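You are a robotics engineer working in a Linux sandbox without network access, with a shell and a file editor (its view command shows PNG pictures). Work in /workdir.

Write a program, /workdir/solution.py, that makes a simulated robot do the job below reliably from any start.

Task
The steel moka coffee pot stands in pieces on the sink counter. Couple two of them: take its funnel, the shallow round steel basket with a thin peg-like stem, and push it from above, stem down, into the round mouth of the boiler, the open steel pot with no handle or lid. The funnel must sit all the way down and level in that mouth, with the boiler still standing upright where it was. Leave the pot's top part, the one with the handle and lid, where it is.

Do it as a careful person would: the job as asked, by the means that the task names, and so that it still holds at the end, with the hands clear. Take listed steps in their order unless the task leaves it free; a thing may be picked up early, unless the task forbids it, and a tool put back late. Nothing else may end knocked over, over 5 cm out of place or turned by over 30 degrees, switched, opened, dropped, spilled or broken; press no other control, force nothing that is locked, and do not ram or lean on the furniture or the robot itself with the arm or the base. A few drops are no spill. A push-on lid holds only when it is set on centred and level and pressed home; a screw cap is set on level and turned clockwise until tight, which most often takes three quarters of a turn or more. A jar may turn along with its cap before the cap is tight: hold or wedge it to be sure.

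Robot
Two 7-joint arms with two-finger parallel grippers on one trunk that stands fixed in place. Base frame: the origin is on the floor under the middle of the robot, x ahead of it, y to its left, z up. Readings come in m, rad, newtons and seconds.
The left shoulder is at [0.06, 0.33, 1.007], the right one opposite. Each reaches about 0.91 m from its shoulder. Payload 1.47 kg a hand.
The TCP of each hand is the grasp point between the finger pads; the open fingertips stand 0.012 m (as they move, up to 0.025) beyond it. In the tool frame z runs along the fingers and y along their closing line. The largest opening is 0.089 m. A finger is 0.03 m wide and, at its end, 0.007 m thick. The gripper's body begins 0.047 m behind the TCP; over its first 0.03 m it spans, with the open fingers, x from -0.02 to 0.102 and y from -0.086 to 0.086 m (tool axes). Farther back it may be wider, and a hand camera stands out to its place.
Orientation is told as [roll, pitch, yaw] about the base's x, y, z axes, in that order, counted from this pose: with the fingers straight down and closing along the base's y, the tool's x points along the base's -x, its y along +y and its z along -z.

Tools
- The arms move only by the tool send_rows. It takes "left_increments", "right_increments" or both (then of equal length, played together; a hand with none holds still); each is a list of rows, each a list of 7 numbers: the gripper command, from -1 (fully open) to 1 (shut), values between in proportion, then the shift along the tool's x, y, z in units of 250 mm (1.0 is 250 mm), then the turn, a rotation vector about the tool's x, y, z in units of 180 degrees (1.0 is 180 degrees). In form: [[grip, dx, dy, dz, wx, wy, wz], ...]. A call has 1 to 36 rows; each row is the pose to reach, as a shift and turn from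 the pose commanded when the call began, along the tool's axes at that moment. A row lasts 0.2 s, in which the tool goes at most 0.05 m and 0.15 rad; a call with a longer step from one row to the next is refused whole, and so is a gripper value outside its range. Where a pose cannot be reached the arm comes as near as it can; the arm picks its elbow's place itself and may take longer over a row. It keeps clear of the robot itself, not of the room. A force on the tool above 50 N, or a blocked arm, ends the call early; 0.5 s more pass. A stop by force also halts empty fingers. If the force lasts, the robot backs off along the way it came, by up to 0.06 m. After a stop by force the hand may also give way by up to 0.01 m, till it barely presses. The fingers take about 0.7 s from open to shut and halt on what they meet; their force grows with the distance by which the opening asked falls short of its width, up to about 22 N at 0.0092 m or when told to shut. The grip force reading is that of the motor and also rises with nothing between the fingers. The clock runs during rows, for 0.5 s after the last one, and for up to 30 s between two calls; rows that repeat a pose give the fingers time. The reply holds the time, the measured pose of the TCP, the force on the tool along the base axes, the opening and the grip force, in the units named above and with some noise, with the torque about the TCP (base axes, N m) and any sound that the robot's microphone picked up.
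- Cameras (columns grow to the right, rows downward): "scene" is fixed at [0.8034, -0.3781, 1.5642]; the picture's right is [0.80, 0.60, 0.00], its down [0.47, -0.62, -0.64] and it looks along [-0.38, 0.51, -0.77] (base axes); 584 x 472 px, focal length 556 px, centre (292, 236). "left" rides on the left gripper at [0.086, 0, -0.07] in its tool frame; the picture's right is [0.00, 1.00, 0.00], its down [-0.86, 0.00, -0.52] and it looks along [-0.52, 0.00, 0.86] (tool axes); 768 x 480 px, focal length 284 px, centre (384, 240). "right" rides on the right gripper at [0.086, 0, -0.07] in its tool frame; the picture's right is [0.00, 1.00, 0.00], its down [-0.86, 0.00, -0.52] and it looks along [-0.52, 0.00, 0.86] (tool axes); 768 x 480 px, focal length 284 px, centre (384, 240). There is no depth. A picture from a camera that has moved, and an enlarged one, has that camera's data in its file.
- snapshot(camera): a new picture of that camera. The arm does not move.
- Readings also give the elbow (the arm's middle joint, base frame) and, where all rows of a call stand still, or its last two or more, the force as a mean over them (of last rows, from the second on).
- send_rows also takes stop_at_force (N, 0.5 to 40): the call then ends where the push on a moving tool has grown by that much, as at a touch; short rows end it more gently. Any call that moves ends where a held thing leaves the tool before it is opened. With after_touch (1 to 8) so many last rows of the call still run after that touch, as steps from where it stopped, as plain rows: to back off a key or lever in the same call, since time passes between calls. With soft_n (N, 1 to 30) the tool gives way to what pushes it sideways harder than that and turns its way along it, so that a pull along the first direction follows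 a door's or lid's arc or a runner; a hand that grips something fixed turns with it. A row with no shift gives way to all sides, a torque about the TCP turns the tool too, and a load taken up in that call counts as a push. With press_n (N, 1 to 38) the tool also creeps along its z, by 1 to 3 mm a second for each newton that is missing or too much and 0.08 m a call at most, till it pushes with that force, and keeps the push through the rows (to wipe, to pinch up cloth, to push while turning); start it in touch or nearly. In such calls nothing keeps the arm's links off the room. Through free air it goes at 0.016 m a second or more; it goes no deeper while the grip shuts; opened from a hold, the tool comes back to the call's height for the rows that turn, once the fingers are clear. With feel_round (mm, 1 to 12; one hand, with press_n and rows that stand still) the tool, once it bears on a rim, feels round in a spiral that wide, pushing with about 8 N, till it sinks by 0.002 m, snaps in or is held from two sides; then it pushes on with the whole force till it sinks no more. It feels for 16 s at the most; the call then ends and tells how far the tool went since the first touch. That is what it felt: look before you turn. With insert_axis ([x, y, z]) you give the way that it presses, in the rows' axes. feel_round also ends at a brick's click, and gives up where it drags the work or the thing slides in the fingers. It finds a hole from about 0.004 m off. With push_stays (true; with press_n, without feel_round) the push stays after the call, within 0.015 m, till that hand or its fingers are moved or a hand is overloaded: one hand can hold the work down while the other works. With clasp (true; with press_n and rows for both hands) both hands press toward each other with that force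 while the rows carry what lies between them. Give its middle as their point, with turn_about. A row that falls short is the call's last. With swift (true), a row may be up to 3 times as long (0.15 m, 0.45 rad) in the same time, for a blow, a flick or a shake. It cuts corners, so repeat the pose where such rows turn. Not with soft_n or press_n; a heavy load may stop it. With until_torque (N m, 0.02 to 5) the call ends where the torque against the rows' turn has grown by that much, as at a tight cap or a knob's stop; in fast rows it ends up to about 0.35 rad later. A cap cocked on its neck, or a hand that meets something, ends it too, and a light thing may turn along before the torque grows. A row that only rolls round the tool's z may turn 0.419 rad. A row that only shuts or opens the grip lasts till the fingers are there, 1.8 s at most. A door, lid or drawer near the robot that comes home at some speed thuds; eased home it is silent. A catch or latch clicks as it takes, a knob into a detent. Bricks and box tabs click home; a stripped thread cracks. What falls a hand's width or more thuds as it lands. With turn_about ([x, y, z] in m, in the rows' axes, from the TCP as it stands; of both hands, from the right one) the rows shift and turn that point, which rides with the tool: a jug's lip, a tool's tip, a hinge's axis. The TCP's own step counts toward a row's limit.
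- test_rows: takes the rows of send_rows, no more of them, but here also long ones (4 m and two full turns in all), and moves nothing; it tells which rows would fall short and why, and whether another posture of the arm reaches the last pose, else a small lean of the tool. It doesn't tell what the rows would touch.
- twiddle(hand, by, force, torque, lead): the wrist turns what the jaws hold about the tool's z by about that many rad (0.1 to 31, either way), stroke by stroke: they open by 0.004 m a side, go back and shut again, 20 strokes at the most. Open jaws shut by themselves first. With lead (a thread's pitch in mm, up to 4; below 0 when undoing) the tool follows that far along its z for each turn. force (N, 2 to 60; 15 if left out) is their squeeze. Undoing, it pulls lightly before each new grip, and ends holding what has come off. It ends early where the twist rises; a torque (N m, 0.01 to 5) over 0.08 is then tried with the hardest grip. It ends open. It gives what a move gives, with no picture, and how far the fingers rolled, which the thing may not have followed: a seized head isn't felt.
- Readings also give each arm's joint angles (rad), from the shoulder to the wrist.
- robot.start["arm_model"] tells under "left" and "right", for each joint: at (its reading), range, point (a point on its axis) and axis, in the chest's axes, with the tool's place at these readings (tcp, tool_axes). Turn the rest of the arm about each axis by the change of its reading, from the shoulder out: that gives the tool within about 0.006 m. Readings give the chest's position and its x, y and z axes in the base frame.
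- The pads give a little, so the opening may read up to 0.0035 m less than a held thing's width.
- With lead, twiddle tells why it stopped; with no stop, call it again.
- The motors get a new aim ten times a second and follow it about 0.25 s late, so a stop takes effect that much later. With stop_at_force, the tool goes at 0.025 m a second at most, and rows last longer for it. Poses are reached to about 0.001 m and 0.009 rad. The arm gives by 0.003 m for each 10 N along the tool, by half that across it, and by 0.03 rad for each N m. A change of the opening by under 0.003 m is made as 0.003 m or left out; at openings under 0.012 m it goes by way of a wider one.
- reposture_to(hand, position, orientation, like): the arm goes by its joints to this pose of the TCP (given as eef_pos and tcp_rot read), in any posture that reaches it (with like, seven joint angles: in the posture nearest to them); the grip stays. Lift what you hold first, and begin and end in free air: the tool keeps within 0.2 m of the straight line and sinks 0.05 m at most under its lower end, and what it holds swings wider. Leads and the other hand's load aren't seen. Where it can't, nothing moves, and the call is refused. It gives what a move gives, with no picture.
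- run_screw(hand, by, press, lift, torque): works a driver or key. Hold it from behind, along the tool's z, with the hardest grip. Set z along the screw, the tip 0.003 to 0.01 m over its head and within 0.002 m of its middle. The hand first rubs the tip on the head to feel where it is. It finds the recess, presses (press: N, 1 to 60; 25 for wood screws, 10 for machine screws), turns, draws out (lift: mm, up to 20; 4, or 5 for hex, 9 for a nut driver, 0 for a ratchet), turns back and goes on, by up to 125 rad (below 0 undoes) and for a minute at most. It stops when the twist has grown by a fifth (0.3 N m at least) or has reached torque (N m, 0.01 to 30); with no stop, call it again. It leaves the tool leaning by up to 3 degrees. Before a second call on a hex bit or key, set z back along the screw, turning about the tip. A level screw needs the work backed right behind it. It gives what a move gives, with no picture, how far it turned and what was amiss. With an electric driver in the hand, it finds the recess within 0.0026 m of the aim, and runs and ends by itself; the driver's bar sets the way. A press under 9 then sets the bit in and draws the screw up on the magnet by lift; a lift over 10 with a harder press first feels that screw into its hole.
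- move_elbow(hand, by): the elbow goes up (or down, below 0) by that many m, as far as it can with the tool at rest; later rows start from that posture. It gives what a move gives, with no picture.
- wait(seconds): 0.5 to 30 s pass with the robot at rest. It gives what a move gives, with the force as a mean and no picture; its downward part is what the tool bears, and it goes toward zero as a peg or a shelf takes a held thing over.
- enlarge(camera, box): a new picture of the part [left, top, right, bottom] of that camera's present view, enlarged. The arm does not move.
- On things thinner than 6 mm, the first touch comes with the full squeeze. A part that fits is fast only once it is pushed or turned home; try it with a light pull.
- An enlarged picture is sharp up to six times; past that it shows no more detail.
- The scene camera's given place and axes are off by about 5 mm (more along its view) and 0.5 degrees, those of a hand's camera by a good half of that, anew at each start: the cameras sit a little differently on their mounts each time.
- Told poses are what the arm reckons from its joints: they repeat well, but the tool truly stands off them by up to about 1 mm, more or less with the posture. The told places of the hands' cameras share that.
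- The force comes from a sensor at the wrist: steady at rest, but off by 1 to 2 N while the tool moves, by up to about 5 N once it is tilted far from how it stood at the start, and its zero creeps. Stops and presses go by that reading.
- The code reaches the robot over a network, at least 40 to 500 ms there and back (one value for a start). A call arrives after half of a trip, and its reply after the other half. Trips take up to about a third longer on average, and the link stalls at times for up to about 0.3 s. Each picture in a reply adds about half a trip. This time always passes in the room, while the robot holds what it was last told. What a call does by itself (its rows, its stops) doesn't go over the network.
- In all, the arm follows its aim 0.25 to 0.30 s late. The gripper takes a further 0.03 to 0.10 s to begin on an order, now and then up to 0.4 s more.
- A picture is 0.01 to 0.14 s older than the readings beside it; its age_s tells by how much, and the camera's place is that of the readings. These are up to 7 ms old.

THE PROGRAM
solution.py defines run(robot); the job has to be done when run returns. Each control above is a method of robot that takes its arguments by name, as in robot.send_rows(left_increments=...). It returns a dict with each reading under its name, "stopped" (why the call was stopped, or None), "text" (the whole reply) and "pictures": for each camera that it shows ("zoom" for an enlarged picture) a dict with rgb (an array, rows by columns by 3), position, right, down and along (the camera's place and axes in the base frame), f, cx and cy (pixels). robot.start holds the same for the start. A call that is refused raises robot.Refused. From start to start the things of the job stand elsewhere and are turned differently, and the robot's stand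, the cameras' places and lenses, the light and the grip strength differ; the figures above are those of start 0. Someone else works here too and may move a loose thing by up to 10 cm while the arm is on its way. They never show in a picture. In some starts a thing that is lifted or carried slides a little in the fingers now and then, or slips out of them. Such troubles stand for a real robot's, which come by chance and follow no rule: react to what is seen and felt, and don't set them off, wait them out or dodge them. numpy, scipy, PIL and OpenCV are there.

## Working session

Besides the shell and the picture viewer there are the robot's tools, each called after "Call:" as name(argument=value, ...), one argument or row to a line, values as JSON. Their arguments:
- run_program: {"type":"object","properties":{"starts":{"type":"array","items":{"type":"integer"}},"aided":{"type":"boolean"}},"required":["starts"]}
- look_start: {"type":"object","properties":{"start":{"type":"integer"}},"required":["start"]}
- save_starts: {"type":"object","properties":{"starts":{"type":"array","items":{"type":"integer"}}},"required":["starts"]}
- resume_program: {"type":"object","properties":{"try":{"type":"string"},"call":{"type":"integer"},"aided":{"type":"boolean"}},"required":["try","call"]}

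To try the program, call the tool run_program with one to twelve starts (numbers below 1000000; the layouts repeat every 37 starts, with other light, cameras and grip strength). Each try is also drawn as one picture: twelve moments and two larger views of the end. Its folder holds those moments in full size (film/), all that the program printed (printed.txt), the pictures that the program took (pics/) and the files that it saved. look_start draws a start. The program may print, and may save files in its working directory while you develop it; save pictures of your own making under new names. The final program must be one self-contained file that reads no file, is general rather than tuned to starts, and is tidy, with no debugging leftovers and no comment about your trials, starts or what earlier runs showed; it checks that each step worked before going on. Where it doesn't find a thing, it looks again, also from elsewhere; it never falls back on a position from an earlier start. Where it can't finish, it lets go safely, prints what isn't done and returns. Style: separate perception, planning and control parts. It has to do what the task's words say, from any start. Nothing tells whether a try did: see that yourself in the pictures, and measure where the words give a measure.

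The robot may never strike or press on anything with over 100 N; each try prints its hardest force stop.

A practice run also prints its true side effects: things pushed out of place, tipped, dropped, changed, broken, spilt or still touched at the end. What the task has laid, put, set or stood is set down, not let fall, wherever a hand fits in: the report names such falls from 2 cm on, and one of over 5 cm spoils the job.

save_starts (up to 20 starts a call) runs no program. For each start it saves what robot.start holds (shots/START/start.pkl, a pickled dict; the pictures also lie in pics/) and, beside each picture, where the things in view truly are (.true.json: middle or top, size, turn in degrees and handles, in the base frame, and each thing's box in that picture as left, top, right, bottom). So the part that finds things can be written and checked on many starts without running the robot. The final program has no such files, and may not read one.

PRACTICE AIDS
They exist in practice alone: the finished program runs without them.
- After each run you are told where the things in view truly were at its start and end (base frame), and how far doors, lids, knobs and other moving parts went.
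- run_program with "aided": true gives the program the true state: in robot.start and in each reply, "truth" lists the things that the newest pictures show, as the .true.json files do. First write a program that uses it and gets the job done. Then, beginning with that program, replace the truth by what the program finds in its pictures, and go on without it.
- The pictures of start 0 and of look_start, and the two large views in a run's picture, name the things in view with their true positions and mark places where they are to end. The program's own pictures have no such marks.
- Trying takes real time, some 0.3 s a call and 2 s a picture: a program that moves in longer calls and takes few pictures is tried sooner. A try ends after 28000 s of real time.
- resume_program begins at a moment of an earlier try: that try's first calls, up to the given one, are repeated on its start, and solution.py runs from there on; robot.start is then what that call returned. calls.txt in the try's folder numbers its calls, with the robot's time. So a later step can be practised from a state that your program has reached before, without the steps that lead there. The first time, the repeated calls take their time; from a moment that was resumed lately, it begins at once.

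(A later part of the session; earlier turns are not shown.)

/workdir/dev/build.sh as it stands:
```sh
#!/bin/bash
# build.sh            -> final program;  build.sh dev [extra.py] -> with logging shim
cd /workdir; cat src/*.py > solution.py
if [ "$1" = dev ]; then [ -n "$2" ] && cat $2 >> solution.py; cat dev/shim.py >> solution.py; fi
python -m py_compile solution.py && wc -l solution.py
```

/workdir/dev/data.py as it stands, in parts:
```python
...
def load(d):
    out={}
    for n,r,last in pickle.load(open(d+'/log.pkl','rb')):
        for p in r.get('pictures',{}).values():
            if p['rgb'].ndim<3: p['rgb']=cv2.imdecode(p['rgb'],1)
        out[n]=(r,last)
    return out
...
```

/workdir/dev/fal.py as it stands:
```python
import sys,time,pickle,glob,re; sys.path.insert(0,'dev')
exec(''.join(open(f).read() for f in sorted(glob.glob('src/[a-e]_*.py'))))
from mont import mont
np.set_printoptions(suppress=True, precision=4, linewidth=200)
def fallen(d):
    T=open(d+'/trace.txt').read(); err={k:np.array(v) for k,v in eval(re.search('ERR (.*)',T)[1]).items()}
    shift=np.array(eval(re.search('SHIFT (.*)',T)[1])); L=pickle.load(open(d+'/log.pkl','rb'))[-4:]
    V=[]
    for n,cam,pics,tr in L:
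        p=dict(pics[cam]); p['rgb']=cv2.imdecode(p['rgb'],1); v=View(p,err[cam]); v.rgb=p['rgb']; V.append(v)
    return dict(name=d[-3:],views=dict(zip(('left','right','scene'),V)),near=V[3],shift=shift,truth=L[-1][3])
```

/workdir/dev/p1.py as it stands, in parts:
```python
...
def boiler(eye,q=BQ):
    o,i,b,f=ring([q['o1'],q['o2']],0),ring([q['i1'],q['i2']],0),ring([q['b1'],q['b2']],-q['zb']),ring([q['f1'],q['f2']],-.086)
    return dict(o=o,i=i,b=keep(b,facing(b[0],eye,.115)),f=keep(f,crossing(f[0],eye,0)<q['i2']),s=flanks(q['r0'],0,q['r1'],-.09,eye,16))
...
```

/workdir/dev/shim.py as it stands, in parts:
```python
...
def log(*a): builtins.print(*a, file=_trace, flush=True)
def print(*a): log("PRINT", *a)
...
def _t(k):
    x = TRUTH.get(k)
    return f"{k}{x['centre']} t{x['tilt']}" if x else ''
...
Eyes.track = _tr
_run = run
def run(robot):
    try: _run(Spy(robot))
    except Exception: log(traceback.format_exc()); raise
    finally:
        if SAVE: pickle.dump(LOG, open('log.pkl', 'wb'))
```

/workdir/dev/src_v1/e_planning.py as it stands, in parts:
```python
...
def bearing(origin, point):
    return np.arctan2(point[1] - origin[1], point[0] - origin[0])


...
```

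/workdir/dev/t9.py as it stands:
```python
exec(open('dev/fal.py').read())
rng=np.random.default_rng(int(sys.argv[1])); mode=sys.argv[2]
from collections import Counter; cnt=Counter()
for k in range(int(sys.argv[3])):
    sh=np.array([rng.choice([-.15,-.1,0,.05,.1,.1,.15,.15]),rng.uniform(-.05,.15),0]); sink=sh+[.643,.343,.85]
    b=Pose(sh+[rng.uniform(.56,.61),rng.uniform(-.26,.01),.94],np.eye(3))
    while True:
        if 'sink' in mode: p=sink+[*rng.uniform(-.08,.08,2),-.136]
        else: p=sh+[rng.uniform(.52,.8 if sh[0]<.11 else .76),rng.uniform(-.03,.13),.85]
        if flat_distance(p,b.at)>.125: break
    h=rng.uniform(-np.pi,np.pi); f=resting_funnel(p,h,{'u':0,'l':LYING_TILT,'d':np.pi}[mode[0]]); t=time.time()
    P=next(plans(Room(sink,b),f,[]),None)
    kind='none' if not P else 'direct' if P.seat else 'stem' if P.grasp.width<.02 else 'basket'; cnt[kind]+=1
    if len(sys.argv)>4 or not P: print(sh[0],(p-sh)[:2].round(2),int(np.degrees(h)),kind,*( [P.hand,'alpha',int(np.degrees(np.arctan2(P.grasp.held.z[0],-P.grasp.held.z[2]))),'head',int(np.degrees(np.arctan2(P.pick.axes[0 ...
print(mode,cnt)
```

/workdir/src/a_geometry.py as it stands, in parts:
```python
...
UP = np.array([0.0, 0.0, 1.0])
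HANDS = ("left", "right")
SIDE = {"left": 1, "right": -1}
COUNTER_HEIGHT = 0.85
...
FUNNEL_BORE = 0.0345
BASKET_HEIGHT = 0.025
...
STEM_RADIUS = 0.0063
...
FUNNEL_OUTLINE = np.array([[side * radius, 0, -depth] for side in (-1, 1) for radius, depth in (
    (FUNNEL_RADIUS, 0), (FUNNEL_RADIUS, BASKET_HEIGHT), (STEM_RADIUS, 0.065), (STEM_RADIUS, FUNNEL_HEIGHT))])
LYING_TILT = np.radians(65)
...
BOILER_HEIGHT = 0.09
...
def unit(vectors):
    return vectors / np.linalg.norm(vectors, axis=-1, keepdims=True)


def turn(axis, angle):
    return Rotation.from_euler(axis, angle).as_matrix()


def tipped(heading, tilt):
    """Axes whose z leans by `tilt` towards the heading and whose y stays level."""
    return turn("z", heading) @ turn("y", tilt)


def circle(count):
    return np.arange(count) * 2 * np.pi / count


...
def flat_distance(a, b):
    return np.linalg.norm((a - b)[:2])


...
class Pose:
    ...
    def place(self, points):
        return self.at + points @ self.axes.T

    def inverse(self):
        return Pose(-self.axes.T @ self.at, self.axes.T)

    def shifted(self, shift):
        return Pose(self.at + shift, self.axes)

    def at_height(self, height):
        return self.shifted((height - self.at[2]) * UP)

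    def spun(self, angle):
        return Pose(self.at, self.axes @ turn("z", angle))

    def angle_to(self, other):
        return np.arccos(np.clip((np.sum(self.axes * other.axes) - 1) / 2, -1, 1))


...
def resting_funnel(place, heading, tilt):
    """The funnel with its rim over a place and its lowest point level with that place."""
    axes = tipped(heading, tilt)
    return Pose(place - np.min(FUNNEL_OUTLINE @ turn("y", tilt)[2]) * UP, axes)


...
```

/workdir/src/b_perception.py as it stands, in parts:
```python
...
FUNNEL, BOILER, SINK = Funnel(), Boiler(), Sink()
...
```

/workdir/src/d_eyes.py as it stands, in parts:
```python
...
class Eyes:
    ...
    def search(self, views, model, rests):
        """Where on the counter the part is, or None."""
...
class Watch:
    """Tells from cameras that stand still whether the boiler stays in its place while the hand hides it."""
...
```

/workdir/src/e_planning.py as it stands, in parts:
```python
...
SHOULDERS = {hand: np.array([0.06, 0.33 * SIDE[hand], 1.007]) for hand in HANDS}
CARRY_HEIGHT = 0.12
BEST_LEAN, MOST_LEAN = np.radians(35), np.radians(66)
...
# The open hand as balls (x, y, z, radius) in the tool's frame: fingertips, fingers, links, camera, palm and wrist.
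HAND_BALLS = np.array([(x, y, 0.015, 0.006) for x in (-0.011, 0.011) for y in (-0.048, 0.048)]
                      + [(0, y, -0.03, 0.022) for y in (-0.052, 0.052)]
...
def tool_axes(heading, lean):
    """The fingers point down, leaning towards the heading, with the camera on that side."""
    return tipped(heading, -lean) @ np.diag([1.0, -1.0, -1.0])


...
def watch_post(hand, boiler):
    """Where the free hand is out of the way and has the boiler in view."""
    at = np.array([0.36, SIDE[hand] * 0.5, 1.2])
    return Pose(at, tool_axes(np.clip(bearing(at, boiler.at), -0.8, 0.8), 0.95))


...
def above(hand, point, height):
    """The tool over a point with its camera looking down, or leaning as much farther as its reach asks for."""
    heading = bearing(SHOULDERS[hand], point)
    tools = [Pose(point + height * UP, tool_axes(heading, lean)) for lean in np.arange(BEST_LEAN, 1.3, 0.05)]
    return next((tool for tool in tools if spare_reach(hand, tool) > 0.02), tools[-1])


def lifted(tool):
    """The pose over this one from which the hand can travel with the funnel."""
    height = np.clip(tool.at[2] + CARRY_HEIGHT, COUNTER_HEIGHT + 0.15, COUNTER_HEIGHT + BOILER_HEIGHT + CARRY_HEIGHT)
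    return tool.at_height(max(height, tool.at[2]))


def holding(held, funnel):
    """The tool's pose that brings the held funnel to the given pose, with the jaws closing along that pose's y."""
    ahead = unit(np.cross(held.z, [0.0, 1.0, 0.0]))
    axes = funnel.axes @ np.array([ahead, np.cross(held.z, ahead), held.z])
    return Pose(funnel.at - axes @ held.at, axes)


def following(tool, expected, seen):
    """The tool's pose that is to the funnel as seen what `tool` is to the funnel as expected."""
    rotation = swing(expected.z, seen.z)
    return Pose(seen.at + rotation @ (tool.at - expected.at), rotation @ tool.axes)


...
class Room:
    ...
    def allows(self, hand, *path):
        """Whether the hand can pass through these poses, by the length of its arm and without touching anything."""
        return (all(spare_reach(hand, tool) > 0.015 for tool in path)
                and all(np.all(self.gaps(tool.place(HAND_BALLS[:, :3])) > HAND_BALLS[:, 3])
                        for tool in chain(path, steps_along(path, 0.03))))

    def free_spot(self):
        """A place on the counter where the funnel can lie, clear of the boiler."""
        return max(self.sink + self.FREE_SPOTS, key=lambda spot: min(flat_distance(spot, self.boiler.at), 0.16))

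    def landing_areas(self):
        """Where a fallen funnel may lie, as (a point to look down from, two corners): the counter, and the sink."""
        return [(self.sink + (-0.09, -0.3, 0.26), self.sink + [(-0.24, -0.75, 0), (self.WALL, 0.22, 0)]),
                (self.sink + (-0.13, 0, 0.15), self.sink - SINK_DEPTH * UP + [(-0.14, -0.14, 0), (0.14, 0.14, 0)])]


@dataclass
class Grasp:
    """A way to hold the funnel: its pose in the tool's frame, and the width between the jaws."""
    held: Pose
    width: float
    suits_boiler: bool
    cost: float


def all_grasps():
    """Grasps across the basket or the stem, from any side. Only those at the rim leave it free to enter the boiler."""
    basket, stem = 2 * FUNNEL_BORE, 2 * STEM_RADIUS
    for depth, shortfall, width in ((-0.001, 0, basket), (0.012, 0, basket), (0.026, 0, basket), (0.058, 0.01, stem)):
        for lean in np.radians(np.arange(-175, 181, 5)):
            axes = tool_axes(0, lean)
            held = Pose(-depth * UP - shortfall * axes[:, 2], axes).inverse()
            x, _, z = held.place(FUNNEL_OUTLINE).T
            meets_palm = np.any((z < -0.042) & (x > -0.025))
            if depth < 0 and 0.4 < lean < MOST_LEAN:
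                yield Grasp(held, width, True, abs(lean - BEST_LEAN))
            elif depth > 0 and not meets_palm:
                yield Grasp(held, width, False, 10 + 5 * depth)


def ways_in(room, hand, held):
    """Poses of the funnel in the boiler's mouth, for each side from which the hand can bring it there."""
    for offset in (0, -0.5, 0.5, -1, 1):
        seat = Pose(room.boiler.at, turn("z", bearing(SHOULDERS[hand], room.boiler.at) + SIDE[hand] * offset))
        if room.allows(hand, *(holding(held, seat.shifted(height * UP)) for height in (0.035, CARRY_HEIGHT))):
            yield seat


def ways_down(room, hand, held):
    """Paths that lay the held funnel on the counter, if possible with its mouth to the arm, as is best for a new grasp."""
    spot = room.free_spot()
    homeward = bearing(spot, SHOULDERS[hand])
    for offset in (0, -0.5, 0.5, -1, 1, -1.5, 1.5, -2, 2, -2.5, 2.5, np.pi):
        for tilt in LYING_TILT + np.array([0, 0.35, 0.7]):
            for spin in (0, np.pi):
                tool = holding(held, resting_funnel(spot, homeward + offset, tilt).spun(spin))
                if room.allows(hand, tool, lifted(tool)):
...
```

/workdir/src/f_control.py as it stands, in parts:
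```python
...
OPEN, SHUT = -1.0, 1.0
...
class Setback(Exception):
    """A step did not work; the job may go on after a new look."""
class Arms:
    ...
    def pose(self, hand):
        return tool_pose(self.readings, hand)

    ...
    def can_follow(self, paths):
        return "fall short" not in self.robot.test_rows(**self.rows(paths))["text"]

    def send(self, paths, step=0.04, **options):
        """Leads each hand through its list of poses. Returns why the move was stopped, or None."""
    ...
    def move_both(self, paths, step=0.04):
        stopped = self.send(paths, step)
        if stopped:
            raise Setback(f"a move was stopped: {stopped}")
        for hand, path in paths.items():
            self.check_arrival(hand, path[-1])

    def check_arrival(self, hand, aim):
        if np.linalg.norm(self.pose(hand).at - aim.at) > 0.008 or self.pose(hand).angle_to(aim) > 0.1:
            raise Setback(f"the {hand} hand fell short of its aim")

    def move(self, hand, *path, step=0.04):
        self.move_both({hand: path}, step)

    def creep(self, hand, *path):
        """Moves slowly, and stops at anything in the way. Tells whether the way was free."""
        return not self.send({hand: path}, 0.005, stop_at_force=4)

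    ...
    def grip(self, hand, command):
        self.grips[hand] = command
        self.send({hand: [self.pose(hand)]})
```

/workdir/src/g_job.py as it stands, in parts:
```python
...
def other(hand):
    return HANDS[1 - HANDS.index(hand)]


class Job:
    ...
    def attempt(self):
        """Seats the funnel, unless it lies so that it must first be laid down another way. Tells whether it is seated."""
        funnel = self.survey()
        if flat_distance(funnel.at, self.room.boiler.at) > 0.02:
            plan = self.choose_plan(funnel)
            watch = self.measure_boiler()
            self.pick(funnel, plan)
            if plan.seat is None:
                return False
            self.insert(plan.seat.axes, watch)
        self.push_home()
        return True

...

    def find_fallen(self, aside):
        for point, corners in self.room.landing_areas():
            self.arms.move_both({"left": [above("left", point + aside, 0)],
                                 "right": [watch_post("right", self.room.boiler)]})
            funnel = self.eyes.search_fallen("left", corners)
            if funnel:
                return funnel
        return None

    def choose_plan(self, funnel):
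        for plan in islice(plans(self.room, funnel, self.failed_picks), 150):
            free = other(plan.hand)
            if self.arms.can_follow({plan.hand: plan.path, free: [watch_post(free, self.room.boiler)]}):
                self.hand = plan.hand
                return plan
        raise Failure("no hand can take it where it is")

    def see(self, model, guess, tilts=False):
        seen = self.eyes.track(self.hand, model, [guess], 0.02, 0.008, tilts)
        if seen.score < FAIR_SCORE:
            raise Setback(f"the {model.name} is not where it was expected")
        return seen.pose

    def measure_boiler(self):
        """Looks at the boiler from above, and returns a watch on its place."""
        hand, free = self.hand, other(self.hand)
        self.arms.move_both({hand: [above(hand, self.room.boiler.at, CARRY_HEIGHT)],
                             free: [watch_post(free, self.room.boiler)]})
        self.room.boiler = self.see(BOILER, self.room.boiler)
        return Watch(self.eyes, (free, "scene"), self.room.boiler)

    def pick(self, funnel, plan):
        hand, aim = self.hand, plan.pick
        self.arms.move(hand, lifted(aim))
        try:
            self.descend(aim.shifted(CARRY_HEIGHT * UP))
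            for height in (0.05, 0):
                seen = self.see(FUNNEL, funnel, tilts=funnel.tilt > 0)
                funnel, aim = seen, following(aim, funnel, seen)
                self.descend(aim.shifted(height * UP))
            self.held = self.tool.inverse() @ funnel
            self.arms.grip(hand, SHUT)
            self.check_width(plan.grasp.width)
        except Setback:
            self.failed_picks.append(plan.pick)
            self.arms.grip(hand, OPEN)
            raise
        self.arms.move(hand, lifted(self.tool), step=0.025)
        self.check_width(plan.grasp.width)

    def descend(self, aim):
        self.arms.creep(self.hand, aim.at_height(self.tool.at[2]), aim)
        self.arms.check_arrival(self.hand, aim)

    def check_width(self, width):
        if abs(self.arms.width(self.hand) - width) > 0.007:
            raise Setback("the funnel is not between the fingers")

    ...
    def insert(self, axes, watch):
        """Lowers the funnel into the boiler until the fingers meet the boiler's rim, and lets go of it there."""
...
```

```bash
cd /workdir && python - <<'E'
p='src/e_planning.py'; s=open(p).read()
a=s.index('@dataclass\nclass Grasp:')
s=s[:a]+'''@dataclass
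class Grasp:
    """A way to hold the funnel: its pose in the tool's frame, and the width between the jaws."""
    held: Pose
    width: float
    suits_boiler: bool
    cost: float


def all_grasps():
    """The ways to take the funnel. Only a grasp across the rim, from its open side, lets it enter the boiler."""
    basket, stem = 2 * FUNNEL_BORE, 2 * STEM_RADIUS
    for depth, shortfall, width in ((-0.001, 0, basket), (0.012, 0, basket), (0.026, 0, basket), (0.058, 0.01, stem)):
        for lean in np.radians(np.arange(-175, 181, 5)):
            axes = tool_axes(0, lean)
            held = Pose(-depth * UP - shortfall * axes[:, 2], axes).inverse()
            x, _, z = held.place(FUNNEL_OUTLINE).T
            meets_palm = np.any((z < -0.042) & (x > -0.025))
            if depth < 0 and 0.4 < lean < MOST_LEAN:
                yield Grasp(held, width, True, abs(lean - BEST_LEAN))
            elif depth > 0 and not meets_palm:
                yield Grasp(held, width, False, 10 + 5 * depth)
    for roll in (-np.pi / 2, np.pi / 2):
        pinch = Pose(np.array([-FUNNEL_BORE, 0, -BASKET_HEIGHT / 2]), tool_axes(0, np.pi / 2)).spun(roll)
        yield Grasp(pinch.inverse(), BASKET_HEIGHT, False, 20)


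def hand_poses(hand, funnel, helds):
    """For each hold, (cost, pose) of the hand on all sides of the funnel's axis where its fingers point downward."""
    easy = above(hand, funnel.at, 0)
    level = Pose(funnel.at, tipped(bearing(np.zeros(3), funnel.z), funnel.tilt))
    sides = [level.spun(angle) for angle in circle(24)]
    for held in helds:
        tools = (side @ held.inverse() for side in sides)
        yield [(2 * abs(tool.axes[2, 1]) + 0.4 * tool.angle_to(easy), tool) for tool in tools
               if -tool.z[2] > np.cos(MOST_LEAN) and abs(tool.axes[2, 1]) < 0.5]


def ways_in(room, hand, held):
    """Poses of the funnel in the boiler's mouth, for each side from which the hand can bring it there."""
    for offset in (0, -0.5, 0.5, -1, 1):
        seat = Pose(room.boiler.at, turn("z", bearing(SHOULDERS[hand], room.boiler.at) + SIDE[hand] * offset))
        if room.allows(hand, *(holding(held, seat.shifted(height * UP)) for height in (0.035, CARRY_HEIGHT))):
            yield seat


def ways_down(room, hand, held):
    """Paths that lay the held funnel on the counter, best with its mouth to the arm, as that suits a new grasp."""
    spot = room.free_spot()
    homeward = bearing(spot, SHOULDERS[hand])
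    for offset in (0, -0.5, 0.5, -1, 1, -1.5, 1.5, -2, 2, -2.5, 2.5, np.pi):
        for tilt in LYING_TILT + np.array([0, 0.35, 0.7]):
            poses = next(hand_poses(hand, resting_funnel(spot, homeward + offset, tilt), [held]))
            for _, tool in sorted(poses, key=lambda pose: pose[0]):
                if room.allows(hand, tool, lifted(tool)):
                    yield [above(hand, spot, 0.2), lifted(tool), tool]
                    break


@dataclass
class Plan:
    """A hand takes the funnel at the pose `pick`, to bring it to `seat` or else to lay it down for a better grasp."""
    hand: str
    grasp: Grasp
    pick: Pose
    seat: Pose | None
    path: list


def ranked_picks(room, funnel):
    """All (hand, grasp, pose of the tool) that come at the funnel from above, the most promising first."""
    grasps, picks = list(all_grasps()), []
    for hand in HANDS:
        distance = max(flat_distance(SHOULDERS[hand], point) for point in (funnel.at, room.boiler.at))
        for grasp, poses in zip(grasps, hand_poses(hand, funnel, [grasp.held for grasp in grasps])):
            picks += [(cost + grasp.cost + 2 * distance, hand, grasp, tool) for cost, tool in poses]
    return [pick[1:] for pick in sorted(picks, key=lambda pick: pick[0])]


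def plans(room, funnel, failed_picks):
    """The ways to move the funnel on, the best first, leaving out grasps like those that have failed."""
    for hand, grasp, pick in ranked_picks(room, funnel):
        if any(flat_distance(pick.at, failed.at) < 0.02 and pick.angle_to(failed) < 0.3 for failed in failed_picks):
            continue
        near = backed_off(pick, CARRY_HEIGHT)
        there = [above(hand, room.boiler.at, CARRY_HEIGHT), lifted(pick), near, pick, near, lifted(pick)]
        if not room.allows(hand, *there[3:]) or not room.allows(hand, *there[:2]):
            continue
        if grasp.suits_boiler:
            ends = ((seat, [holding(grasp.held, seat.shifted(height * UP)) for height in (CARRY_HEIGHT, 0.02)])
                    for seat in ways_in(room, hand, grasp.held))
        else:
            ends = ((None, path) for path in ways_down(room, hand, grasp.held))
        for seat, onward in islice(ends, 3):
            if room.allows(hand, there[-1], *onward[:-1]):
                yield Plan(hand, grasp, pick, seat, there + onward)
'''
a=s.index('def lifted(tool):'); b=s.index('def holding(')
s=s[:a]+'''def backed_off(tool, distance):
    """The tool drawn back from a grasp, as nearly upward as it can without brushing what is between its jaws."""
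    closing = tool.axes[:, 1]
    return tool.shifted(distance * unit(UP - closing[2] * closing))


def lifted(tool):
    """The pose over this one from which the hand can travel with the funnel."""
    rise = np.clip(COUNTER_HEIGHT + BOILER_HEIGHT + CARRY_HEIGHT - tool.at[2], 0, CARRY_HEIGHT)
    tool = backed_off(tool, rise)
    return tool.at_height(max(tool.at[2], COUNTER_HEIGHT + 0.15))


'''+s[b:]
s=s.replace("(x, y, 0.015, 0.006)","(x, y, 0.017, 0.006)")
open(p,'w').write(s)
p='src/g_job.py'; s=open(p).read()
s=s.replace('''            self.descend(aim.shifted(CARRY_HEIGHT * UP))
            for height in (0.05, 0):
                seen = self.see(FUNNEL, funnel, tilts=funnel.tilt > 0)
                funnel, aim = seen, following(aim, funnel, seen)
                self.descend(aim.shifted(height * UP))
''','''            self.descend(backed_off(aim, CARRY_HEIGHT))
            for far, near in ((CARRY_HEIGHT, 0.05), (0.05, 0)):
                seen = self.see(FUNNEL, funnel, tilts=funnel.tilt > 0)
                funnel, aim = seen, following(aim, funnel, seen)
                self.descend(backed_off(aim, far), backed_off(aim, near))
''')
s=s.replace('''        self.arms.move(hand, lifted(self.tool), step=0.025)
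        self.check_width(plan.grasp.width)

    def descend(self, aim):
        self.arms.creep(self.hand, aim.at_height(self.tool.at[2]), aim)
        self.arms.check_arrival(self.hand, aim)
''','''        self.arms.move(hand, backed_off(aim, CARRY_HEIGHT), lifted(aim), step=0.025)
        self.check_width(plan.grasp.width)

    def descend(self, *path):
        self.arms.creep(self.hand, *path)
        self.arms.check_arrival(self.hand, path[-1])
''')
open(p,'w').write(s)
p='dev/t9.py'; s=open(p).read()
s=s.replace("'stem' if P.grasp.width<.02","'stem' if P.grasp.width<.02 else 'pinch' if P.grasp.width<.03")
open(p,'w').write(s)
E
(python dev/t9.py 1 l 150; python dev/t9.py 1 d 60 | tail -8; python dev/t9.py 1 u 60 | tail -8) > out/1.txt & cd /workdir; (python dev/t9.py 1 lsink 100; python dev/t9.py 1 dsink 40 | tail -8;  python dev/t9.py 1 usink 40 | tail -8) > out/2.txt; wait; cat out/1.txt out/2.txt
```

```text
0.15 [ 0.7  -0.01] 115 none 0.4s
0.15 [0.71 0.  ] -150 none 0.4s
0.15 [ 0.72 -0.01] 84 none 0.4s
0.1 [ 0.77 -0.03] -70 none 0.4s
0.15 [0.73 0.04] -150 none 0.4s
0.1 [0.79 0.07] 160 none 0.4s
0.1 [ 0.76 -0.01] 130 none 0.4s
0.1 [ 0.79 -0.02] -66 none 0.4s
0.15 [0.75 0.12] -127 none 0.4s
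0.15 [0.76 0.11] 179 none 0.4s
0.15 [0.76 0.03] 138 none 0.4s
l Counter({'direct': 95, 'basket': 32, 'pinch': 12, 'none': 11})
0.15 [ 0.7  -0.01] 115 none 0.6s
0.1 [ 0.77 -0.03] -70 none 0.6s
d Counter({'basket': 49, 'stem': 9, 'none': 2})
0.1 [ 0.77 -0.03] -70 none 0.8s
u Counter({'direct': 59, 'none': 1})
0.15 [0.7 0.4] 135 none 0.4s
0.15 [0.62 0.31] 68 none 0.5s
0.15 [0.61 0.38] -20 none 0.8s
0.0 [0.71 0.27] -137 none 0.4s
0.15 [0.69 0.27] -120 none 0.4s
lsink Counter({'direct': 66, 'basket': 28, 'none': 5, 'pinch': 1})
0.15 [0.62 0.31] 68 none 0.8s
dsink Counter({'stem': 39, 'none': 1})
0.15 [0.62 0.31] 68 none 1.1s
usink Counter({'direct': 38, 'none': 1, 'basket': 1})
```

```bash
cd /workdir && python - <<'E'
p='src/e_planning.py'; s=open(p).read()
a=s.index('        near = backed_off(pick, CARRY_HEIGHT)\n')
s=s[:a]+'''        retreat = [pick, backed_off(pick, CARRY_HEIGHT), lifted(pick)]
        if not room.allows(hand, *retreat):
            continue
        if grasp.suits_boiler:
            first = above(hand, room.boiler.at, CARRY_HEIGHT)
            ends = ((seat, [holding(grasp.held, seat.shifted(height * UP)) for height in (CARRY_HEIGHT, 0.02)])
                    for seat in ways_in(room, hand, grasp.held))
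        else:
            first = above(hand, room.free_spot(), 0.2)
            ends = ((None, path) for path in ways_down(room, hand, grasp.held))
        for seat, onward in islice(ends, 3):
            if room.allows(hand, first, retreat[-1], *onward[:-1]):
                yield Plan(hand, grasp, pick, seat, [first, *retreat[:0:-1], *retreat, *onward])
'''
open(p,'w').write(s)
p='src/g_job.py'; s=open(p).read()
s=s.replace('''            watch = self.measure_boiler()
            self.pick(funnel, plan)
            if plan.seat is None:
                return False
            self.insert(plan.seat.axes, watch)
''','''            self.arms.move_both(self.paths(plan.hand, plan.path[:1]))
            if plan.seat is None:
                self.pick(funnel, plan)
                return False
            self.room.boiler = self.see(BOILER, self.room.boiler)
            watch = Watch(self.eyes, (other(self.hand), "scene"), self.room.boiler)
            self.pick(funnel, plan)
            self.insert(plan.seat.axes, watch)
''')
s=s.replace('''    def find_fallen(self, aside):
        for point, corners in self.room.landing_areas():
            self.arms.move_both({"left": [above("left", point + aside, 0)],
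                                 "right": [watch_post("right", self.room.boiler)]})
''','''    def paths(self, hand, path):
        """One hand's path, with the other hand going out of its way."""
        return {hand: path, other(hand): [watch_post(other(hand), self.room.boiler)]}

    def find_fallen(self, aside):
        for point, corners in self.room.landing_areas():
            self.arms.move_both(self.paths("left", [above("left", point + aside, 0)]))
''')
s=s.replace('''            free = other(plan.hand)
            if self.arms.can_follow({plan.hand: plan.path, free: [watch_post(free, self.room.boiler)]}):
''','''            if self.arms.can_follow(self.paths(plan.hand, plan.path)):
''')
a=s.index('    def measure_boiler'); b=s.index('    def pick(')
s=s[:a]+s[b:]
open(p,'w').write(s)
E
(python dev/t9.py 1 l 150; python dev/t9.py 1 d 60 | tail -8; python dev/t9.py 1 u 60 | tail -8) > out/1.txt & cd /workdir; (python dev/t9.py 1 lsink 100; python dev/t9.py 1 dsink 40 | tail -8;  python dev/t9.py 1 usink 40 | tail -8) > out/2.txt; wait; cat out/1.txt out/2.txt
cat > dev/layouts.py <<'E'
import json,glob,re,numpy as np
REF={"moka lid":(.65,-.4),"kettle lid":(.784,-.178),"sponge":(.481,-.479),"sink tap":(.803,.36),"moka top":(.675,-.4),"front right burner knob":(.346,.885)}
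L={}
for s in range(37):
    T={}
    for f in glob.glob(f'shots/{s}/**/*.true.json',recursive=True):
        d=json.load(open(f))
        for x in (d if isinstance(d,list) else d.get('things',d.get('truth',[]))):
            if 'centre' in x: T[x['name']]=x['centre']
    for f in glob.glob('runs/*/printed.txt')+glob.glob('runs/*/trace.txt'):
        if int(f.split('start')[1].split('/')[0])%37==s and f.endswith('trace.txt'):
            m=re.search(r'f\[(.*?)\] t0 p\[(.*?)\]',open(f).read())
            if m: T.setdefault('moka funnel',eval(m[1])); T.setdefault('moka pot',eval(m[2]))
    k=[n for n in REF if n in T]
    sh=np.round((np.array(T[k[0]][:2])-REF[k[0]])/.05)*.05 if k else None
    L[s]=(sh,T.get('moka funnel'),T.get('moka pot'))
if __name__=='__main__': print([s for s in L if any(v is None for v in L[s])])
E
python dev/layouts.py
```

```text
0.15 [ 0.7  -0.01] 115 none 0.1s
0.15 [0.71 0.  ] -150 none 0.1s
0.1 [ 0.77 -0.03] -70 none 0.1s
0.15 [0.73 0.04] -150 none 0.1s
0.1 [0.79 0.07] 160 none 0.1s
0.1 [ 0.76 -0.01] 130 none 0.1s
0.1 [ 0.79 -0.02] -66 none 0.1s
0.15 [0.75 0.12] -127 none 0.1s
0.15 [0.76 0.11] 179 none 0.1s
0.15 [0.76 0.03] 138 none 0.1s
l Counter({'direct': 95, 'basket': 34, 'pinch': 11, 'none': 10})
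0.15 [ 0.7  -0.01] 115 none 0.1s
0.1 [ 0.77 -0.03] -70 none 0.1s
d Counter({'basket': 49, 'stem': 9, 'none': 2})
0.1 [ 0.77 -0.03] -70 none 0.1s
u Counter({'direct': 59, 'none': 1})
0.15 [0.7 0.4] 135 none 0.1s
0.15 [0.61 0.38] -20 none 0.4s
0.0 [0.71 0.27] -137 none 0.1s
0.15 [0.69 0.27] -120 none 0.1s
lsink Counter({'direct': 66, 'basket': 29, 'none': 4, 'pinch': 1})
dsink Counter({'stem': 40})
usink Counter({'direct': 38, 'basket': 2})
[0, 1, 4, 5, 8, 22, 27, 33]
```

```bash
cd /workdir
python - <<'E'
p='dev/shim.py'; s=open(p).read()
s=s.replace('''_run = run
''','''_choose = Job.choose_plan
def _ch(self, funnel):
    n = self.arms.robot.n; P = _choose(self, funnel); h = P.grasp.held
    log('PLAN', P.hand, 'direct' if P.seat else 'regrasp', 'w', P.grasp.width, 'alpha', int(np.degrees(np.arctan2(h.z[0], -h.z[2]))), 'head', int(np.degrees(np.arctan2(P.pick.axes[0, 1], -P.pick.axes[1, 1]))), 'lean', int(np.degrees(np.arcsin(P.pick.axes[2, 0]))), 'slant', int(np.degrees(np.arcsin(P.pick.axes[2, 1]))), 'tests', self.arms.robot.n - n, 'at', (funnel.at - self.room.sink + [.643, .343, .85]).round(2), _t('f'))
    return P
Job.choose_plan = _ch
_run = run
''')
s=s.replace('''        if SAVE: pickle''','''        log('END', _t('f'), _t('p'))
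        if SAVE: pickle''')
open(p,'w').write(s)
E
cat > dev/x6.py <<'E'

SAVE = True
_insert = Job.insert
def _drop(self, *a):
    Job.insert = _insert; arms = self.arms; s = arms.robot.start
    rng = np.random.default_rng(int(abs(s["left_eef_pos"][0] * 1e4 + s["right_eef_pos"][2] * 1e6)))
    t = self.tool; at = t.at * [1, 1, 0]
    if self.hand == "left" and rng.random() < 0.35: at = (self.room.sink + [rng.uniform(-.09, .05), rng.uniform(-.14, -.05), 0]) * [1, 1, 0]
    arms.send({self.hand: [t.shifted(at - t.at * [1, 1, 0]), Pose(at + (0.95 + rng.uniform(0.01, .1)) * UP, Rotation.from_rotvec(rng.normal(0, .15, 3)).as_matrix() @ t.axes)]})
    arms.grip(self.hand, OPEN); arms.robot.wait(seconds=2)
    raise Setback("INJECTED DROP")
Job.insert = _drop
E
cat > dev/s2.py <<'E'
import sys,glob,re
for d in sorted(glob.glob(f'runs/{sys.argv[1]}_start*'),key=lambda d:int(d.split('start')[1])):
    L=open(d+'/trace.txt').read().split('\n'); print('==',d[9:],[l.split()[:2] for l in L if ' t=' in l][-1:])
    for l in L:
        if l.startswith(('PLAN','PRINT','END','Traceback')) or 'Error' in l:
            if 'INJECTED' in l or 'sits all' in l: continue
            print('  ',l[:170])
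E
dev/build.sh dev dev/x6.py
```

```text
1083 solution.py
```

Call:
run_program(
  starts=[124,125,126,127,128,129],
  aided=true,
)

```text
start 124: the program ran to its end; ended at 297 s after 305 calls; force stops 0; side effects: moka funnel was dropped, not set down; picture: runs/020_start124/film.png
truly, at the start (base frame, m): moka funnel middle [0.771, 0.19, 0.893], turned -102.0 degrees; moka pot middle [0.685, -0.073, 0.895], turned -93.0 degrees
truly, at the end (base frame, m): moka funnel middle [0.774, 0.38, 0.738], turned -85.0 degrees; sponge middle [0.581, -0.379, 0.87]; moka lid middle [0.75, -0.3, 0.976], turned to -0.0 degrees (shut 0.0, open 100.0); moka pot middle [0.685, -0.073, 0.895], turned -93.0 degrees; moka top middle [0.775, -0.3, 0.909], turned 0.0 degrees
truly, parts that move: moka lid turns from 0 (shut) to 100 (open) degrees: -0 at the start, -0 to -0 on the way, -0 at the end; kettle lid turns from 0 (shut) to 82 (open) degrees: -0 at the start, -0 to -0 on the way, -0 at the end; kettle switch turns from 0 (shut) to 14 (open) degrees: 0 at the start, 0 to 0 on the way, 0 at the end; sink tap turns from 0 (shut) to 120 (open) degrees: 0 at the start, 0 to 0 on the way, 0 at the end

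start 125: the program ran to its end; ended at 361 s after 313 calls; force stops 0; side effects: none; picture: runs/020_start125/film.png
truly, at the start (base frame, m): moka funnel middle [0.637, 0.124, 0.893], turned 153.0 degrees; moka pot middle [0.451, -0.138, 0.895], turned -82.0 degrees; moka lid middle [0.5, -0.35, 0.976], turned to -0.0 degrees (shut 0.0, open 100.0); kettle lid middle [0.634, -0.128, 1.065], turned to -0.0 degrees (shut 0.0, open 82.0); moka top middle [0.525, -0.35, 0.909], turned 0.0 degrees; electric kettle middle [0.639, -0.155, 0.966], turned -80.0 degrees; sponge middle [0.331, -0.429, 0.87]; kettle switch middle [0.652, -0.227, 0.889], turned to 0.0 degrees (shut 0.0, open 14.0); kettle base middle [0.632, -0.124, 0.862], turned -80.0 degrees; blue cloth middle [0.63, -0.125, 0.851], its own corners [[0.527, -0.225, 0.851], [0.724, -0.23, 0.851], [0.73, -0.032, 0.853], [0.533, -0.026, 0.851]], 100% lying open; sink tap middle [0.653, 0.41, 1.053], turned to 0.0 degrees (shut 0.0, open 120.0); immersion heater middle [0.498, -0.53, 0.867], turned 180.0 degrees
truly, at the end (base frame, m): moka funnel middle [0.677, 0.066, 0.874], turned -16.0 degrees; moka pot top [0.451, -0.138, 0.854], turned -82.0 degrees; moka lid middle [0.5, -0.35, 0.976], turned to -0.0 degrees (shut 0.0, open 100.0); kettle lid middle [0.634, -0.128, 1.065], turned to -0.0 degrees (shut 0.0, open 82.0); sink tap middle [0.653, 0.41, 1.053], turned to 0.0 degrees (shut 0.0, open 120.0); moka top middle [0.525, -0.35, 0.909], turned 0.0 degrees; moka pot middle [0.451, -0.138, 0.895], turned -82.0 degrees; electric kettle middle [0.639, -0.155, 0.966], turned -80.0 degrees; sponge middle [0.331, -0.429, 0.87]; kettle switch middle [0.652, -0.227, 0.889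], turned to 0.0 degrees (shut 0.0, open 14.0); kettle base plug middle [0.738, -0.41, 1.0], turned -90.0 degrees; kettle base middle [0.632, -0.124, 0.862], turned -80.0 degrees; blue cloth middle [0.63, -0.125, 0.851], its own corners [[0.527, -0.225, 0.851], [0.724, -0.23, 0.851], [0.73, -0.032, 0.853], [0.533, -0.026, 0.851]], 100% lying open; immersion heater middle [0.498, -0.53, 0.867], turned 180.0 degrees; kettle base cord middle [0.709, -0.338, 0.876]
truly, parts that move: moka lid turns from 0 (shut) to 100 (open) degrees: -0 at the start, -0 to -0 on the way, -0 at the end; kettle lid turns from 0 (shut) to 82 (open) degrees: -0 at the start, -0 to -0 on the way, -0 at the end; kettle switch turns from 0 (shut) to 14 (open) degrees: 0 at the start, 0 to 0 on the way, 0 at the end; sink tap turns from 0 (shut) to 120 (open) degrees: 0 at the start, 0 to 0 on the way, 0 at the end

start 126: the program ran to its end; ended at 364 s after 335 calls; force stops 0; side effects: none; picture: runs/020_start126/film.png
truly, at the start (base frame, m): moka funnel middle [0.739, 0.016, 0.893], turned 3.0 degrees; moka lid middle [0.65, -0.4, 0.976], turned to -0.0 degrees (shut 0.0, open 100.0); moka pot middle [0.579, -0.024, 0.895], turned -17.0 degrees; sponge middle [0.481, -0.479, 0.87]; moka top middle [0.675, -0.4, 0.909], turned 0.0 degrees; kettle lid middle [0.784, -0.178, 1.065], turned to -0.0 degrees (shut 0.0, open 82.0); electric kettle middle [0.789, -0.205, 0.966], turned -80.0 degrees; kettle base middle [0.782, -0.174, 0.862], turned -80.0 degrees; blue cloth middle [0.78, -0.175, 0.851], its own corners [[0.677, -0.275, 0.851], [0.874, -0.28, 0.851], [0.88, -0.082, 0.853], [0.683, -0.076, 0.851]], 100% lying open; kettle switch middle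 [0.802, -0.277, 0.889], turned to 0.0 degrees (shut 0.0, open 14.0)
truly, at the end (base frame, m): moka funnel middle [0.573, 0.303, 0.738], turned -19.0 degrees; moka lid middle [0.65, -0.4, 0.976], turned to -0.0 degrees (shut 0.0, open 100.0); kettle lid middle [0.784, -0.178, 1.065], turned to -0.0 degrees (shut 0.0, open 82.0); sponge middle [0.481, -0.479, 0.87]; moka top middle [0.675, -0.4, 0.909], turned 0.0 degrees; moka pot middle [0.579, -0.024, 0.895], turned -17.0 degrees; sink tap middle [0.803, 0.36, 1.053], turned to 0.0 degrees (shut 0.0, open 120.0); electric kettle middle [0.789, -0.205, 0.966], turned -80.0 degrees
truly, parts that move: moka lid turns from 0 (shut) to 100 (open) degrees: -0 at the start, -0 to -0 on the way, -0 at the end; kettle lid turns from 0 (shut) to 82 (open) degrees: -0 at the start, -0 to -0 on the way, -0 at the end; kettle switch turns from 0 (shut) to 14 (open) degrees: 0 at the start, 0 to 0 on the way, 0 at the end; sink tap turns from 0 (shut) to 120 (open) degrees: 0 at the start, 0 to 0 on the way, 0 at the end

start 127: the program ran to its end; ended at 344 s after 255 calls; force stops 0; side effects: none; picture: runs/020_start127/film.png
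truly, at the start (base frame, m): moka funnel middle [0.588, 0.049, 0.893], turned 154.0 degrees; moka pot middle [0.606, -0.112, 0.895], turned -116.0 degrees; moka lid middle [0.7, -0.4, 0.976], turned to -0.0 degrees (shut 0.0, open 100.0); sponge middle [0.531, -0.479, 0.87]; moka top middle [0.725, -0.4, 0.909], turned 0.0 degrees; kettle lid middle [0.834, -0.178, 1.065], turned to -0.0 degrees (shut 0.0, open 82.0); electric kettle middle [0.839, -0.205, 0.966], turned -80.0 degrees
truly, at the end (base frame, m): moka funnel middle [0.604, -0.113, 0.897], turned -154.0 degrees; moka lid middle [0.7, -0.4, 0.976], turned to -0.0 degrees (shut 0.0, open 100.0); moka pot middle [0.606, -0.112, 0.895], turned -116.0 degrees; sponge middle [0.531, -0.479, 0.87]; moka top middle [0.725, -0.4, 0.909], turned 0.0 degrees; kettle lid middle [0.834, -0.178, 1.065], turned to -0.0 degrees (shut 0.0, open 82.0)
truly, parts that move: moka lid turns from 0 (shut) to 100 (open) degrees: -0 at the start, -0 to -0 on the way, -0 at the end; kettle lid turns from 0 (shut) to 82 (open) degrees: -0 at the start, -0 to -0 on the way, -0 at the end; kettle switch turns from 0 (shut) to 14 (open) degrees: 0 at the start, 0 to 0 on the way, 0 at the end; sink tap turns from 0 (shut) to 120 (open) degrees: 0 at the start, 0 to 0 on the way, 0 at the end

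start 128: the program ran to its end; ended at 303 s after 315 calls; force stops 0; side effects: none; picture: runs/020_start128/film.png
truly, at the start (base frame, m): moka funnel middle [0.776, 0.085, 0.893], turned -87.0 degrees; sponge middle [0.581, -0.379, 0.87]; moka pot middle [0.683, -0.101, 0.895], turned 18.0 degrees; moka lid middle [0.75, -0.3, 0.976], turned to -0.0 degrees (shut 0.0, open 100.0)
truly, at the end (base frame, m): 
truly, parts that move: moka lid turns from 0 (shut) to 100 (open) degrees: -0 at the start, -0 to -0 on the way, -0 at the end; kettle lid turns from 0 (shut) to 82 (open) degrees: -0 at the start, -0 to -0 on the way, -0 at the end; kettle switch turns from 0 (shut) to 14 (open) degrees: 0 at the start, 0 to 0 on the way, 0 at the end

start 129: the program ran to its end; ended at 322 s after 316 calls; force stops 0; side effects: none; picture: runs/020_start129/film.png
truly, at the start (base frame, m): moka funnel middle [0.766, 0.193, 0.893], turned 169.0 degrees; moka pot top [0.661, -0.108, 0.854], turned -172.0 degrees; sponge middle [0.581, -0.329, 0.87]; moka pot middle [0.661, -0.108, 0.895], turned -172.0 degrees; moka lid middle [0.75, -0.25, 0.976], turned to -0.0 degrees (shut 0.0, open 100.0)
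truly, at the end (base frame, m): moka funnel middle [0.664, 0.577, 0.742], turned -170.0 degrees; moka pot top [0.661, -0.108, 0.854], turned -172.0 degrees; sponge middle [0.581, -0.329, 0.87]; moka lid middle [0.75, -0.25, 0.976], turned to -0.0 degrees (shut 0.0, open 100.0); moka pot middle [0.661, -0.108, 0.895], turned -172.0 degrees; moka top middle [0.775, -0.25, 0.909], turned 0.0 degrees
truly, parts that move: moka lid turns from 0 (shut) to 100 (open) degrees: -0 at the start, -0 to -0 on the way, -0 at the end; kettle lid turns from 0 (shut) to 82 (open) degrees: -0 at the start, -0 to -0 on the way, -0 at the end; kettle switch turns from 0 (shut) to 14 (open) degrees: 0 at the start, 0 to 0 on the way, 0 at the end; sink tap turns from 0 (shut) to 120 (open) degrees: 0 at the start, 0 to 0 on the way, 0 at the end
```

```bash
cd /workdir && python dev/s2.py 020
```

```text
== start124 [['305', 't=296.9']]
   PLAN left direct w 0.069 alpha 35 head -15 lean 35 slant 0 tests 1 at [0.68 0.11 0.93] f[0.771, 0.19, 0.893] t0
   PLAN right direct w 0.069 alpha 35 head -76 lean -34 slant 0 tests 1 at [ 0.42 -0.13  0.9 ] f[0.774, 0.38, 0.738] t65
   PRINT Looking again, as the funnel is not where it was expected.
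   PLAN left direct w 0.069 alpha 59 head -79 lean -10 slant 0 tests 1 at [ 0.46 -0.1   0.91] f[0.774, 0.38, 0.738] t65
   PRINT Looking again, as the funnel is not where it was expected.
   PLAN right direct w 0.069 alpha 35 head -179 lean -29 slant 0 tests 1 at [0.43 0.06 0.89] f[0.774, 0.38, 0.738] t65
   PRINT Looking again, as the funnel is not where it was expected.
   PLAN right direct w 0.069 alpha 35 head -179 lean -29 slant 0 tests 1 at [0.43 0.1  0.9 ] f[0.774, 0.38, 0.738] t65
   PRINT Looking again, as the right hand fell short of its aim.
   PLAN right direct w 0.069 alpha 55 head -179 lean -9 slant 0 tests 1 at [0.44 0.07 0.91] f[0.774, 0.38, 0.738] t65
   PRINT Looking again, as the right hand fell short of its aim.
   PLAN right direct w 0.069 alpha 55 head -179 lean -9 slant 0 tests 1 at [0.43 0.07 0.9 ] f[0.774, 0.38, 0.738] t65
   PRINT Looking again, as the right hand fell short of its aim.
   PLAN left direct w 0.069 alpha 35 head -179 lean -29 slant 0 tests 1 at [ 0.42 -0.33  0.88] f[0.774, 0.38, 0.738] t65
   PRINT Looking again, as the funnel is not where it was expected.
   PRINT Not done: the funnel is not seated in the boiler, as several attempts did not get it there.
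   END f[0.774, 0.38, 0.738] t65 p[0.685, -0.073, 0.895] t0
== start125 [['313', 't=360.5']]
   PLAN left direct w 0.069 alpha 35 head -15 lean 35 slant 0 tests 1 at [0.78 0.07 0.94] f[0.637, 0.124, 0.893] t0
   PLAN right direct w 0.069 alpha 35 head 179 lean -29 slant 0 tests 1 at [0.42 0.07 0.89] f[0.677, 0.066, 0.874] t65
   PRINT Looking again, as the funnel is not where it was expected.
   PLAN right direct w 0.069 alpha 55 head 179 lean -9 slant 0 tests 1 at [0.42 0.06 0.89] f[0.677, 0.066, 0.874] t65
   PRINT Looking again, as the funnel is not where it was expected.
   PLAN right direct w 0.069 alpha 45 head 173 lean -17 slant 13 tests 1 at [0.42 0.06 0.89] f[0.677, 0.066, 0.874] t65
   PRINT Looking again, as the funnel is not where it was expected.
   PLAN right direct w 0.069 alpha 25 head 173 lean -37 slant 13 tests 1 at [0.42 0.07 0.89] f[0.677, 0.066, 0.874] t65
   PRINT Looking again, as the funnel is not where it was expected.
   PLAN right direct w 0.069 alpha 45 head -173 lean -17 slant -13 tests 1 at [0.42 0.07 0.89] f[0.677, 0.066, 0.874] t65
   PRINT Looking again, as the funnel is not where it was expected.
   PLAN right direct w 0.069 alpha 25 head -173 lean -37 slant -13 tests 1 at [0.42 0.06 0.89] f[0.677, 0.066, 0.874] t65
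   PRINT Looking again, as the funnel is not where it was expected.
   PLAN right direct w 0.069 alpha 65 head 173 lean 1 slant 13 tests 1 at [0.42 0.06 0.89] f[0.677, 0.066, 0.874] t65
   PRINT Looking again, as the funnel is not where it was expected.
   PRINT Not done: the funnel is not seated in the boiler, as several attempts did not get it there.
   END f[0.677, 0.066, 0.874] t65 p[0.451, -0.138, 0.895] t0
== start126 [['335', 't=363.6']]
   PLAN left direct w 0.069 alpha 35 head -30 lean 35 slant 0 tests 1 at [0.75 0.03 0.94] f[0.739, 0.016, 0.893] t0
   PRINT Looking again, as a move was stopped: stopped in row 6 (left hand): the held thing left the tool; the commanded pose is now the measured one.
   PRINT The free spot was not reached, as the left hand fell short of its aim.
   PLAN left direct w 0.069 alpha 59 head 32 lean 0 slant 26 tests 1 at [0.79 0.11 0.89] f[0.753, 0.068, 0.874] t65
   PLAN right direct w 0.069 alpha 35 head -179 lean -30 slant 0 tests 1 at [0.43 0.07 0.89] f[0.573, 0.303, 0.738] t65
   PRINT Looking again, as the funnel is not where it was expected.
   PLAN left direct w 0.069 alpha 55 head 28 lean -15 slant 0 tests 1 at [0.59 0.27 0.88] f[0.573, 0.303, 0.738] t65
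   PRINT Looking again, as the funnel is not where it was expected.
   PLAN right direct w 0.069 alpha 55 head -179 lean -10 slant 0 tests 1 at [0.43 0.08 0.9 ] f[0.573, 0.303, 0.738] t65
   PRINT Looking again, as the funnel is not where it was expected.
   PLAN right direct w 0.069 alpha 35 head -179 lean -30 slant 0 tests 1 at [0.43 0.11 0.89] f[0.573, 0.303, 0.738] t65
   PRINT Looking again, as the funnel is not where it was expected.
   PLAN right direct w 0.069 alpha 55 head -179 lean -9 slant 0 tests 1 at [0.43 0.12 0.89] f[0.573, 0.303, 0.738] t65
   PRINT Looking again, as the funnel is not where it was expected.
   PLAN left regrasp w 0.069 alpha -70 head 76 lean -5 slant 0 tests 1 at [0.57 0.28 0.76] f[0.573, 0.303, 0.738] t65
   PRINT Looking again, as the left hand fell short of its aim.
   PRINT Not done: the funnel is not seated in the boiler, as several attempts did not get it there.
   END f[0.573, 0.303, 0.738] t65 p[0.579, -0.024, 0.895] t0
== start127 [['255', 't=343.7']]
   PLAN right direct w 0.069 alpha 35 head 29 lean 35 slant 0 tests 1 at [0.55 0.06 0.93] f[0.588, 0.049, 0.893] t0
   PLAN right direct w 0.069 alpha 29 head -90 lean -41 slant 0 tests 1 at [ 0.42 -0.08  0.89] f[0.645, 0.066, 0.874] t65
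   PRINT Looking again, as the funnel is not where it was expected.
   PLAN right direct w 0.069 alpha 35 head 179 lean -30 slant 0 tests 1 at [0.43 0.12 0.88] f[0.645, 0.066, 0.874] t65
   PRINT Looking again, as the funnel is not where it was expected.
   PLAN right direct w 0.069 alpha 35 head 179 lean -30 slant 0 tests 1 at [0.43 0.16 0.89] f[0.645, 0.066, 0.874] t65
   PRINT Looking again, as the funnel is not where it was expected.
   PLAN right direct w 0.069 alpha 35 head 179 lean -30 slant 0 tests 1 at [0.43 0.08 0.89] f[0.645, 0.066, 0.874] t65
   PRINT Looking again, as the funnel is not where it was expected.
   PLAN left direct w 0.069 alpha 45 head 30 lean -18 slant 13 tests 1 at [0.64 0.1  0.89] f[0.645, 0.066, 0.874] t65
   END f[0.604, -0.113, 0.897] t0 p[0.606, -0.112, 0.895] t0
== start128 [['315', 't=302.9']]
   PLAN left direct w 0.069 alpha 35 head -15 lean 35 slant 0 tests 1 at [ 0.68 -0.    0.93] f[0.776, 0.085, 0.893] t0
   PLAN right direct w 0.069 alpha 35 head -75 lean -35 slant 0 tests 1 at [ 0.41 -0.12  0.92] f[0.761, 0.229, 0.9] t166
   PRINT Looking again, as the funnel is not where it was expected.
   PLAN left direct w 0.069 alpha 55 head -75 lean -14 slant 0 tests 1 at [ 0.41 -0.12  0.92] f[0.761, 0.229, 0.9] t166
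   PRINT Looking again, as the funnel is not where it was expected.
   PLAN right direct w 0.069 alpha 35 head -80 lean -37 slant 0 tests 1 at [ 0.43 -0.1   0.89] f[0.761, 0.229, 0.9] t166
   PRINT Looking again, as the funnel is not where it was expected.
   PLAN left direct w 0.069 alpha 45 head -70 lean -23 slant -14 tests 1 at [ 0.41 -0.12  0.91] f[0.761, 0.229, 0.9] t166
   PRINT Looking again, as the funnel is not where it was expected.
   PLAN right direct w 0.069 alpha 25 head -69 lean -42 slant -14 tests 1 at [ 0.41 -0.12  0.91] f[0.761, 0.229, 0.9] t166
   PRINT Looking again, as the funnel is not where it was expected.
   PLAN left direct w 0.069 alpha 65 head -70 lean -4 slant -14 tests 1 at [ 0.41 -0.12  0.91] f[0.761, 0.229, 0.9] t166
   PRINT Looking again, as the funnel is not where it was expected.
   PLAN left direct w 0.069 alpha 55 head 39 lean -15 slant 0 tests 1 at [0.54 0.25 0.92] f[0.761, 0.229, 0.9] t166
   PRINT Looking again, as the funnel is not where it was expected.
   PRINT Not done: the funnel is not seated in the boiler, as several attempts did not get it there.
   END f[0.761, 0.229, 0.9] t166 p[0.683, -0.101, 0.895] t0
== start129 [['316', 't=321.5']]
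   PLAN left direct w 0.069 alpha 35 head -15 lean 35 slant 0 tests 1 at [0.67 0.04 0.94] f[0.766, 0.193, 0.893] t0
   PLAN right direct w 0.069 alpha 35 head -179 lean -29 slant 0 tests 1 at [ 0.43 -0.31  0.9 ] f[0.664, 0.577, 0.742] t73
   PRINT Looking again, as the funnel is not where it was expected.
   PLAN right direct w 0.069 alpha 35 head -179 lean -30 slant 0 tests 1 at [0.44 0.04 0.92] f[0.664, 0.577, 0.742] t73
   PRINT Looking again, as the funnel is not where it was expected.
   PLAN right direct w 0.069 alpha 55 head -179 lean -9 slant 0 tests 1 at [ 0.43 -0.31  0.9 ] f[0.664, 0.577, 0.742] t73
   PRINT Looking again, as the funnel is not where it was expected.
   PLAN left direct w 0.069 alpha 35 head -179 lean -30 slant 0 tests 1 at [0.43 0.14 0.9 ] f[0.664, 0.577, 0.742] t73
   PRINT Looking again, as the funnel is not where it was expected.
   PLAN left direct w 0.069 alpha 35 head -179 lean -30 slant 0 tests 1 at [0.44 0.12 0.92] f[0.664, 0.577, 0.742] t73
   PRINT Looking again, as the funnel is not where it was expected.
   PLAN right direct w 0.069 alpha 35 head -179 lean -29 slant 0 tests 1 at [ 0.43 -0.28  0.9 ] f[0.664, 0.577, 0.742] t73
   PRINT Looking again, as the funnel is not where it was expected.
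   PLAN left direct w 0.069 alpha 35 head -179 lean -29 slant 0 tests 1 at [0.43 0.19 0.9 ] f[0.664, 0.577, 0.742] t73
   PRINT Looking again, as the funnel is not where it was expected.
   PRINT Not done: the funnel is not seated in the boiler, as several attempts did not get it there.
   END f[0.664, 0.577, 0.742] t73 p[0.661, -0.108, 0.895] t0
```

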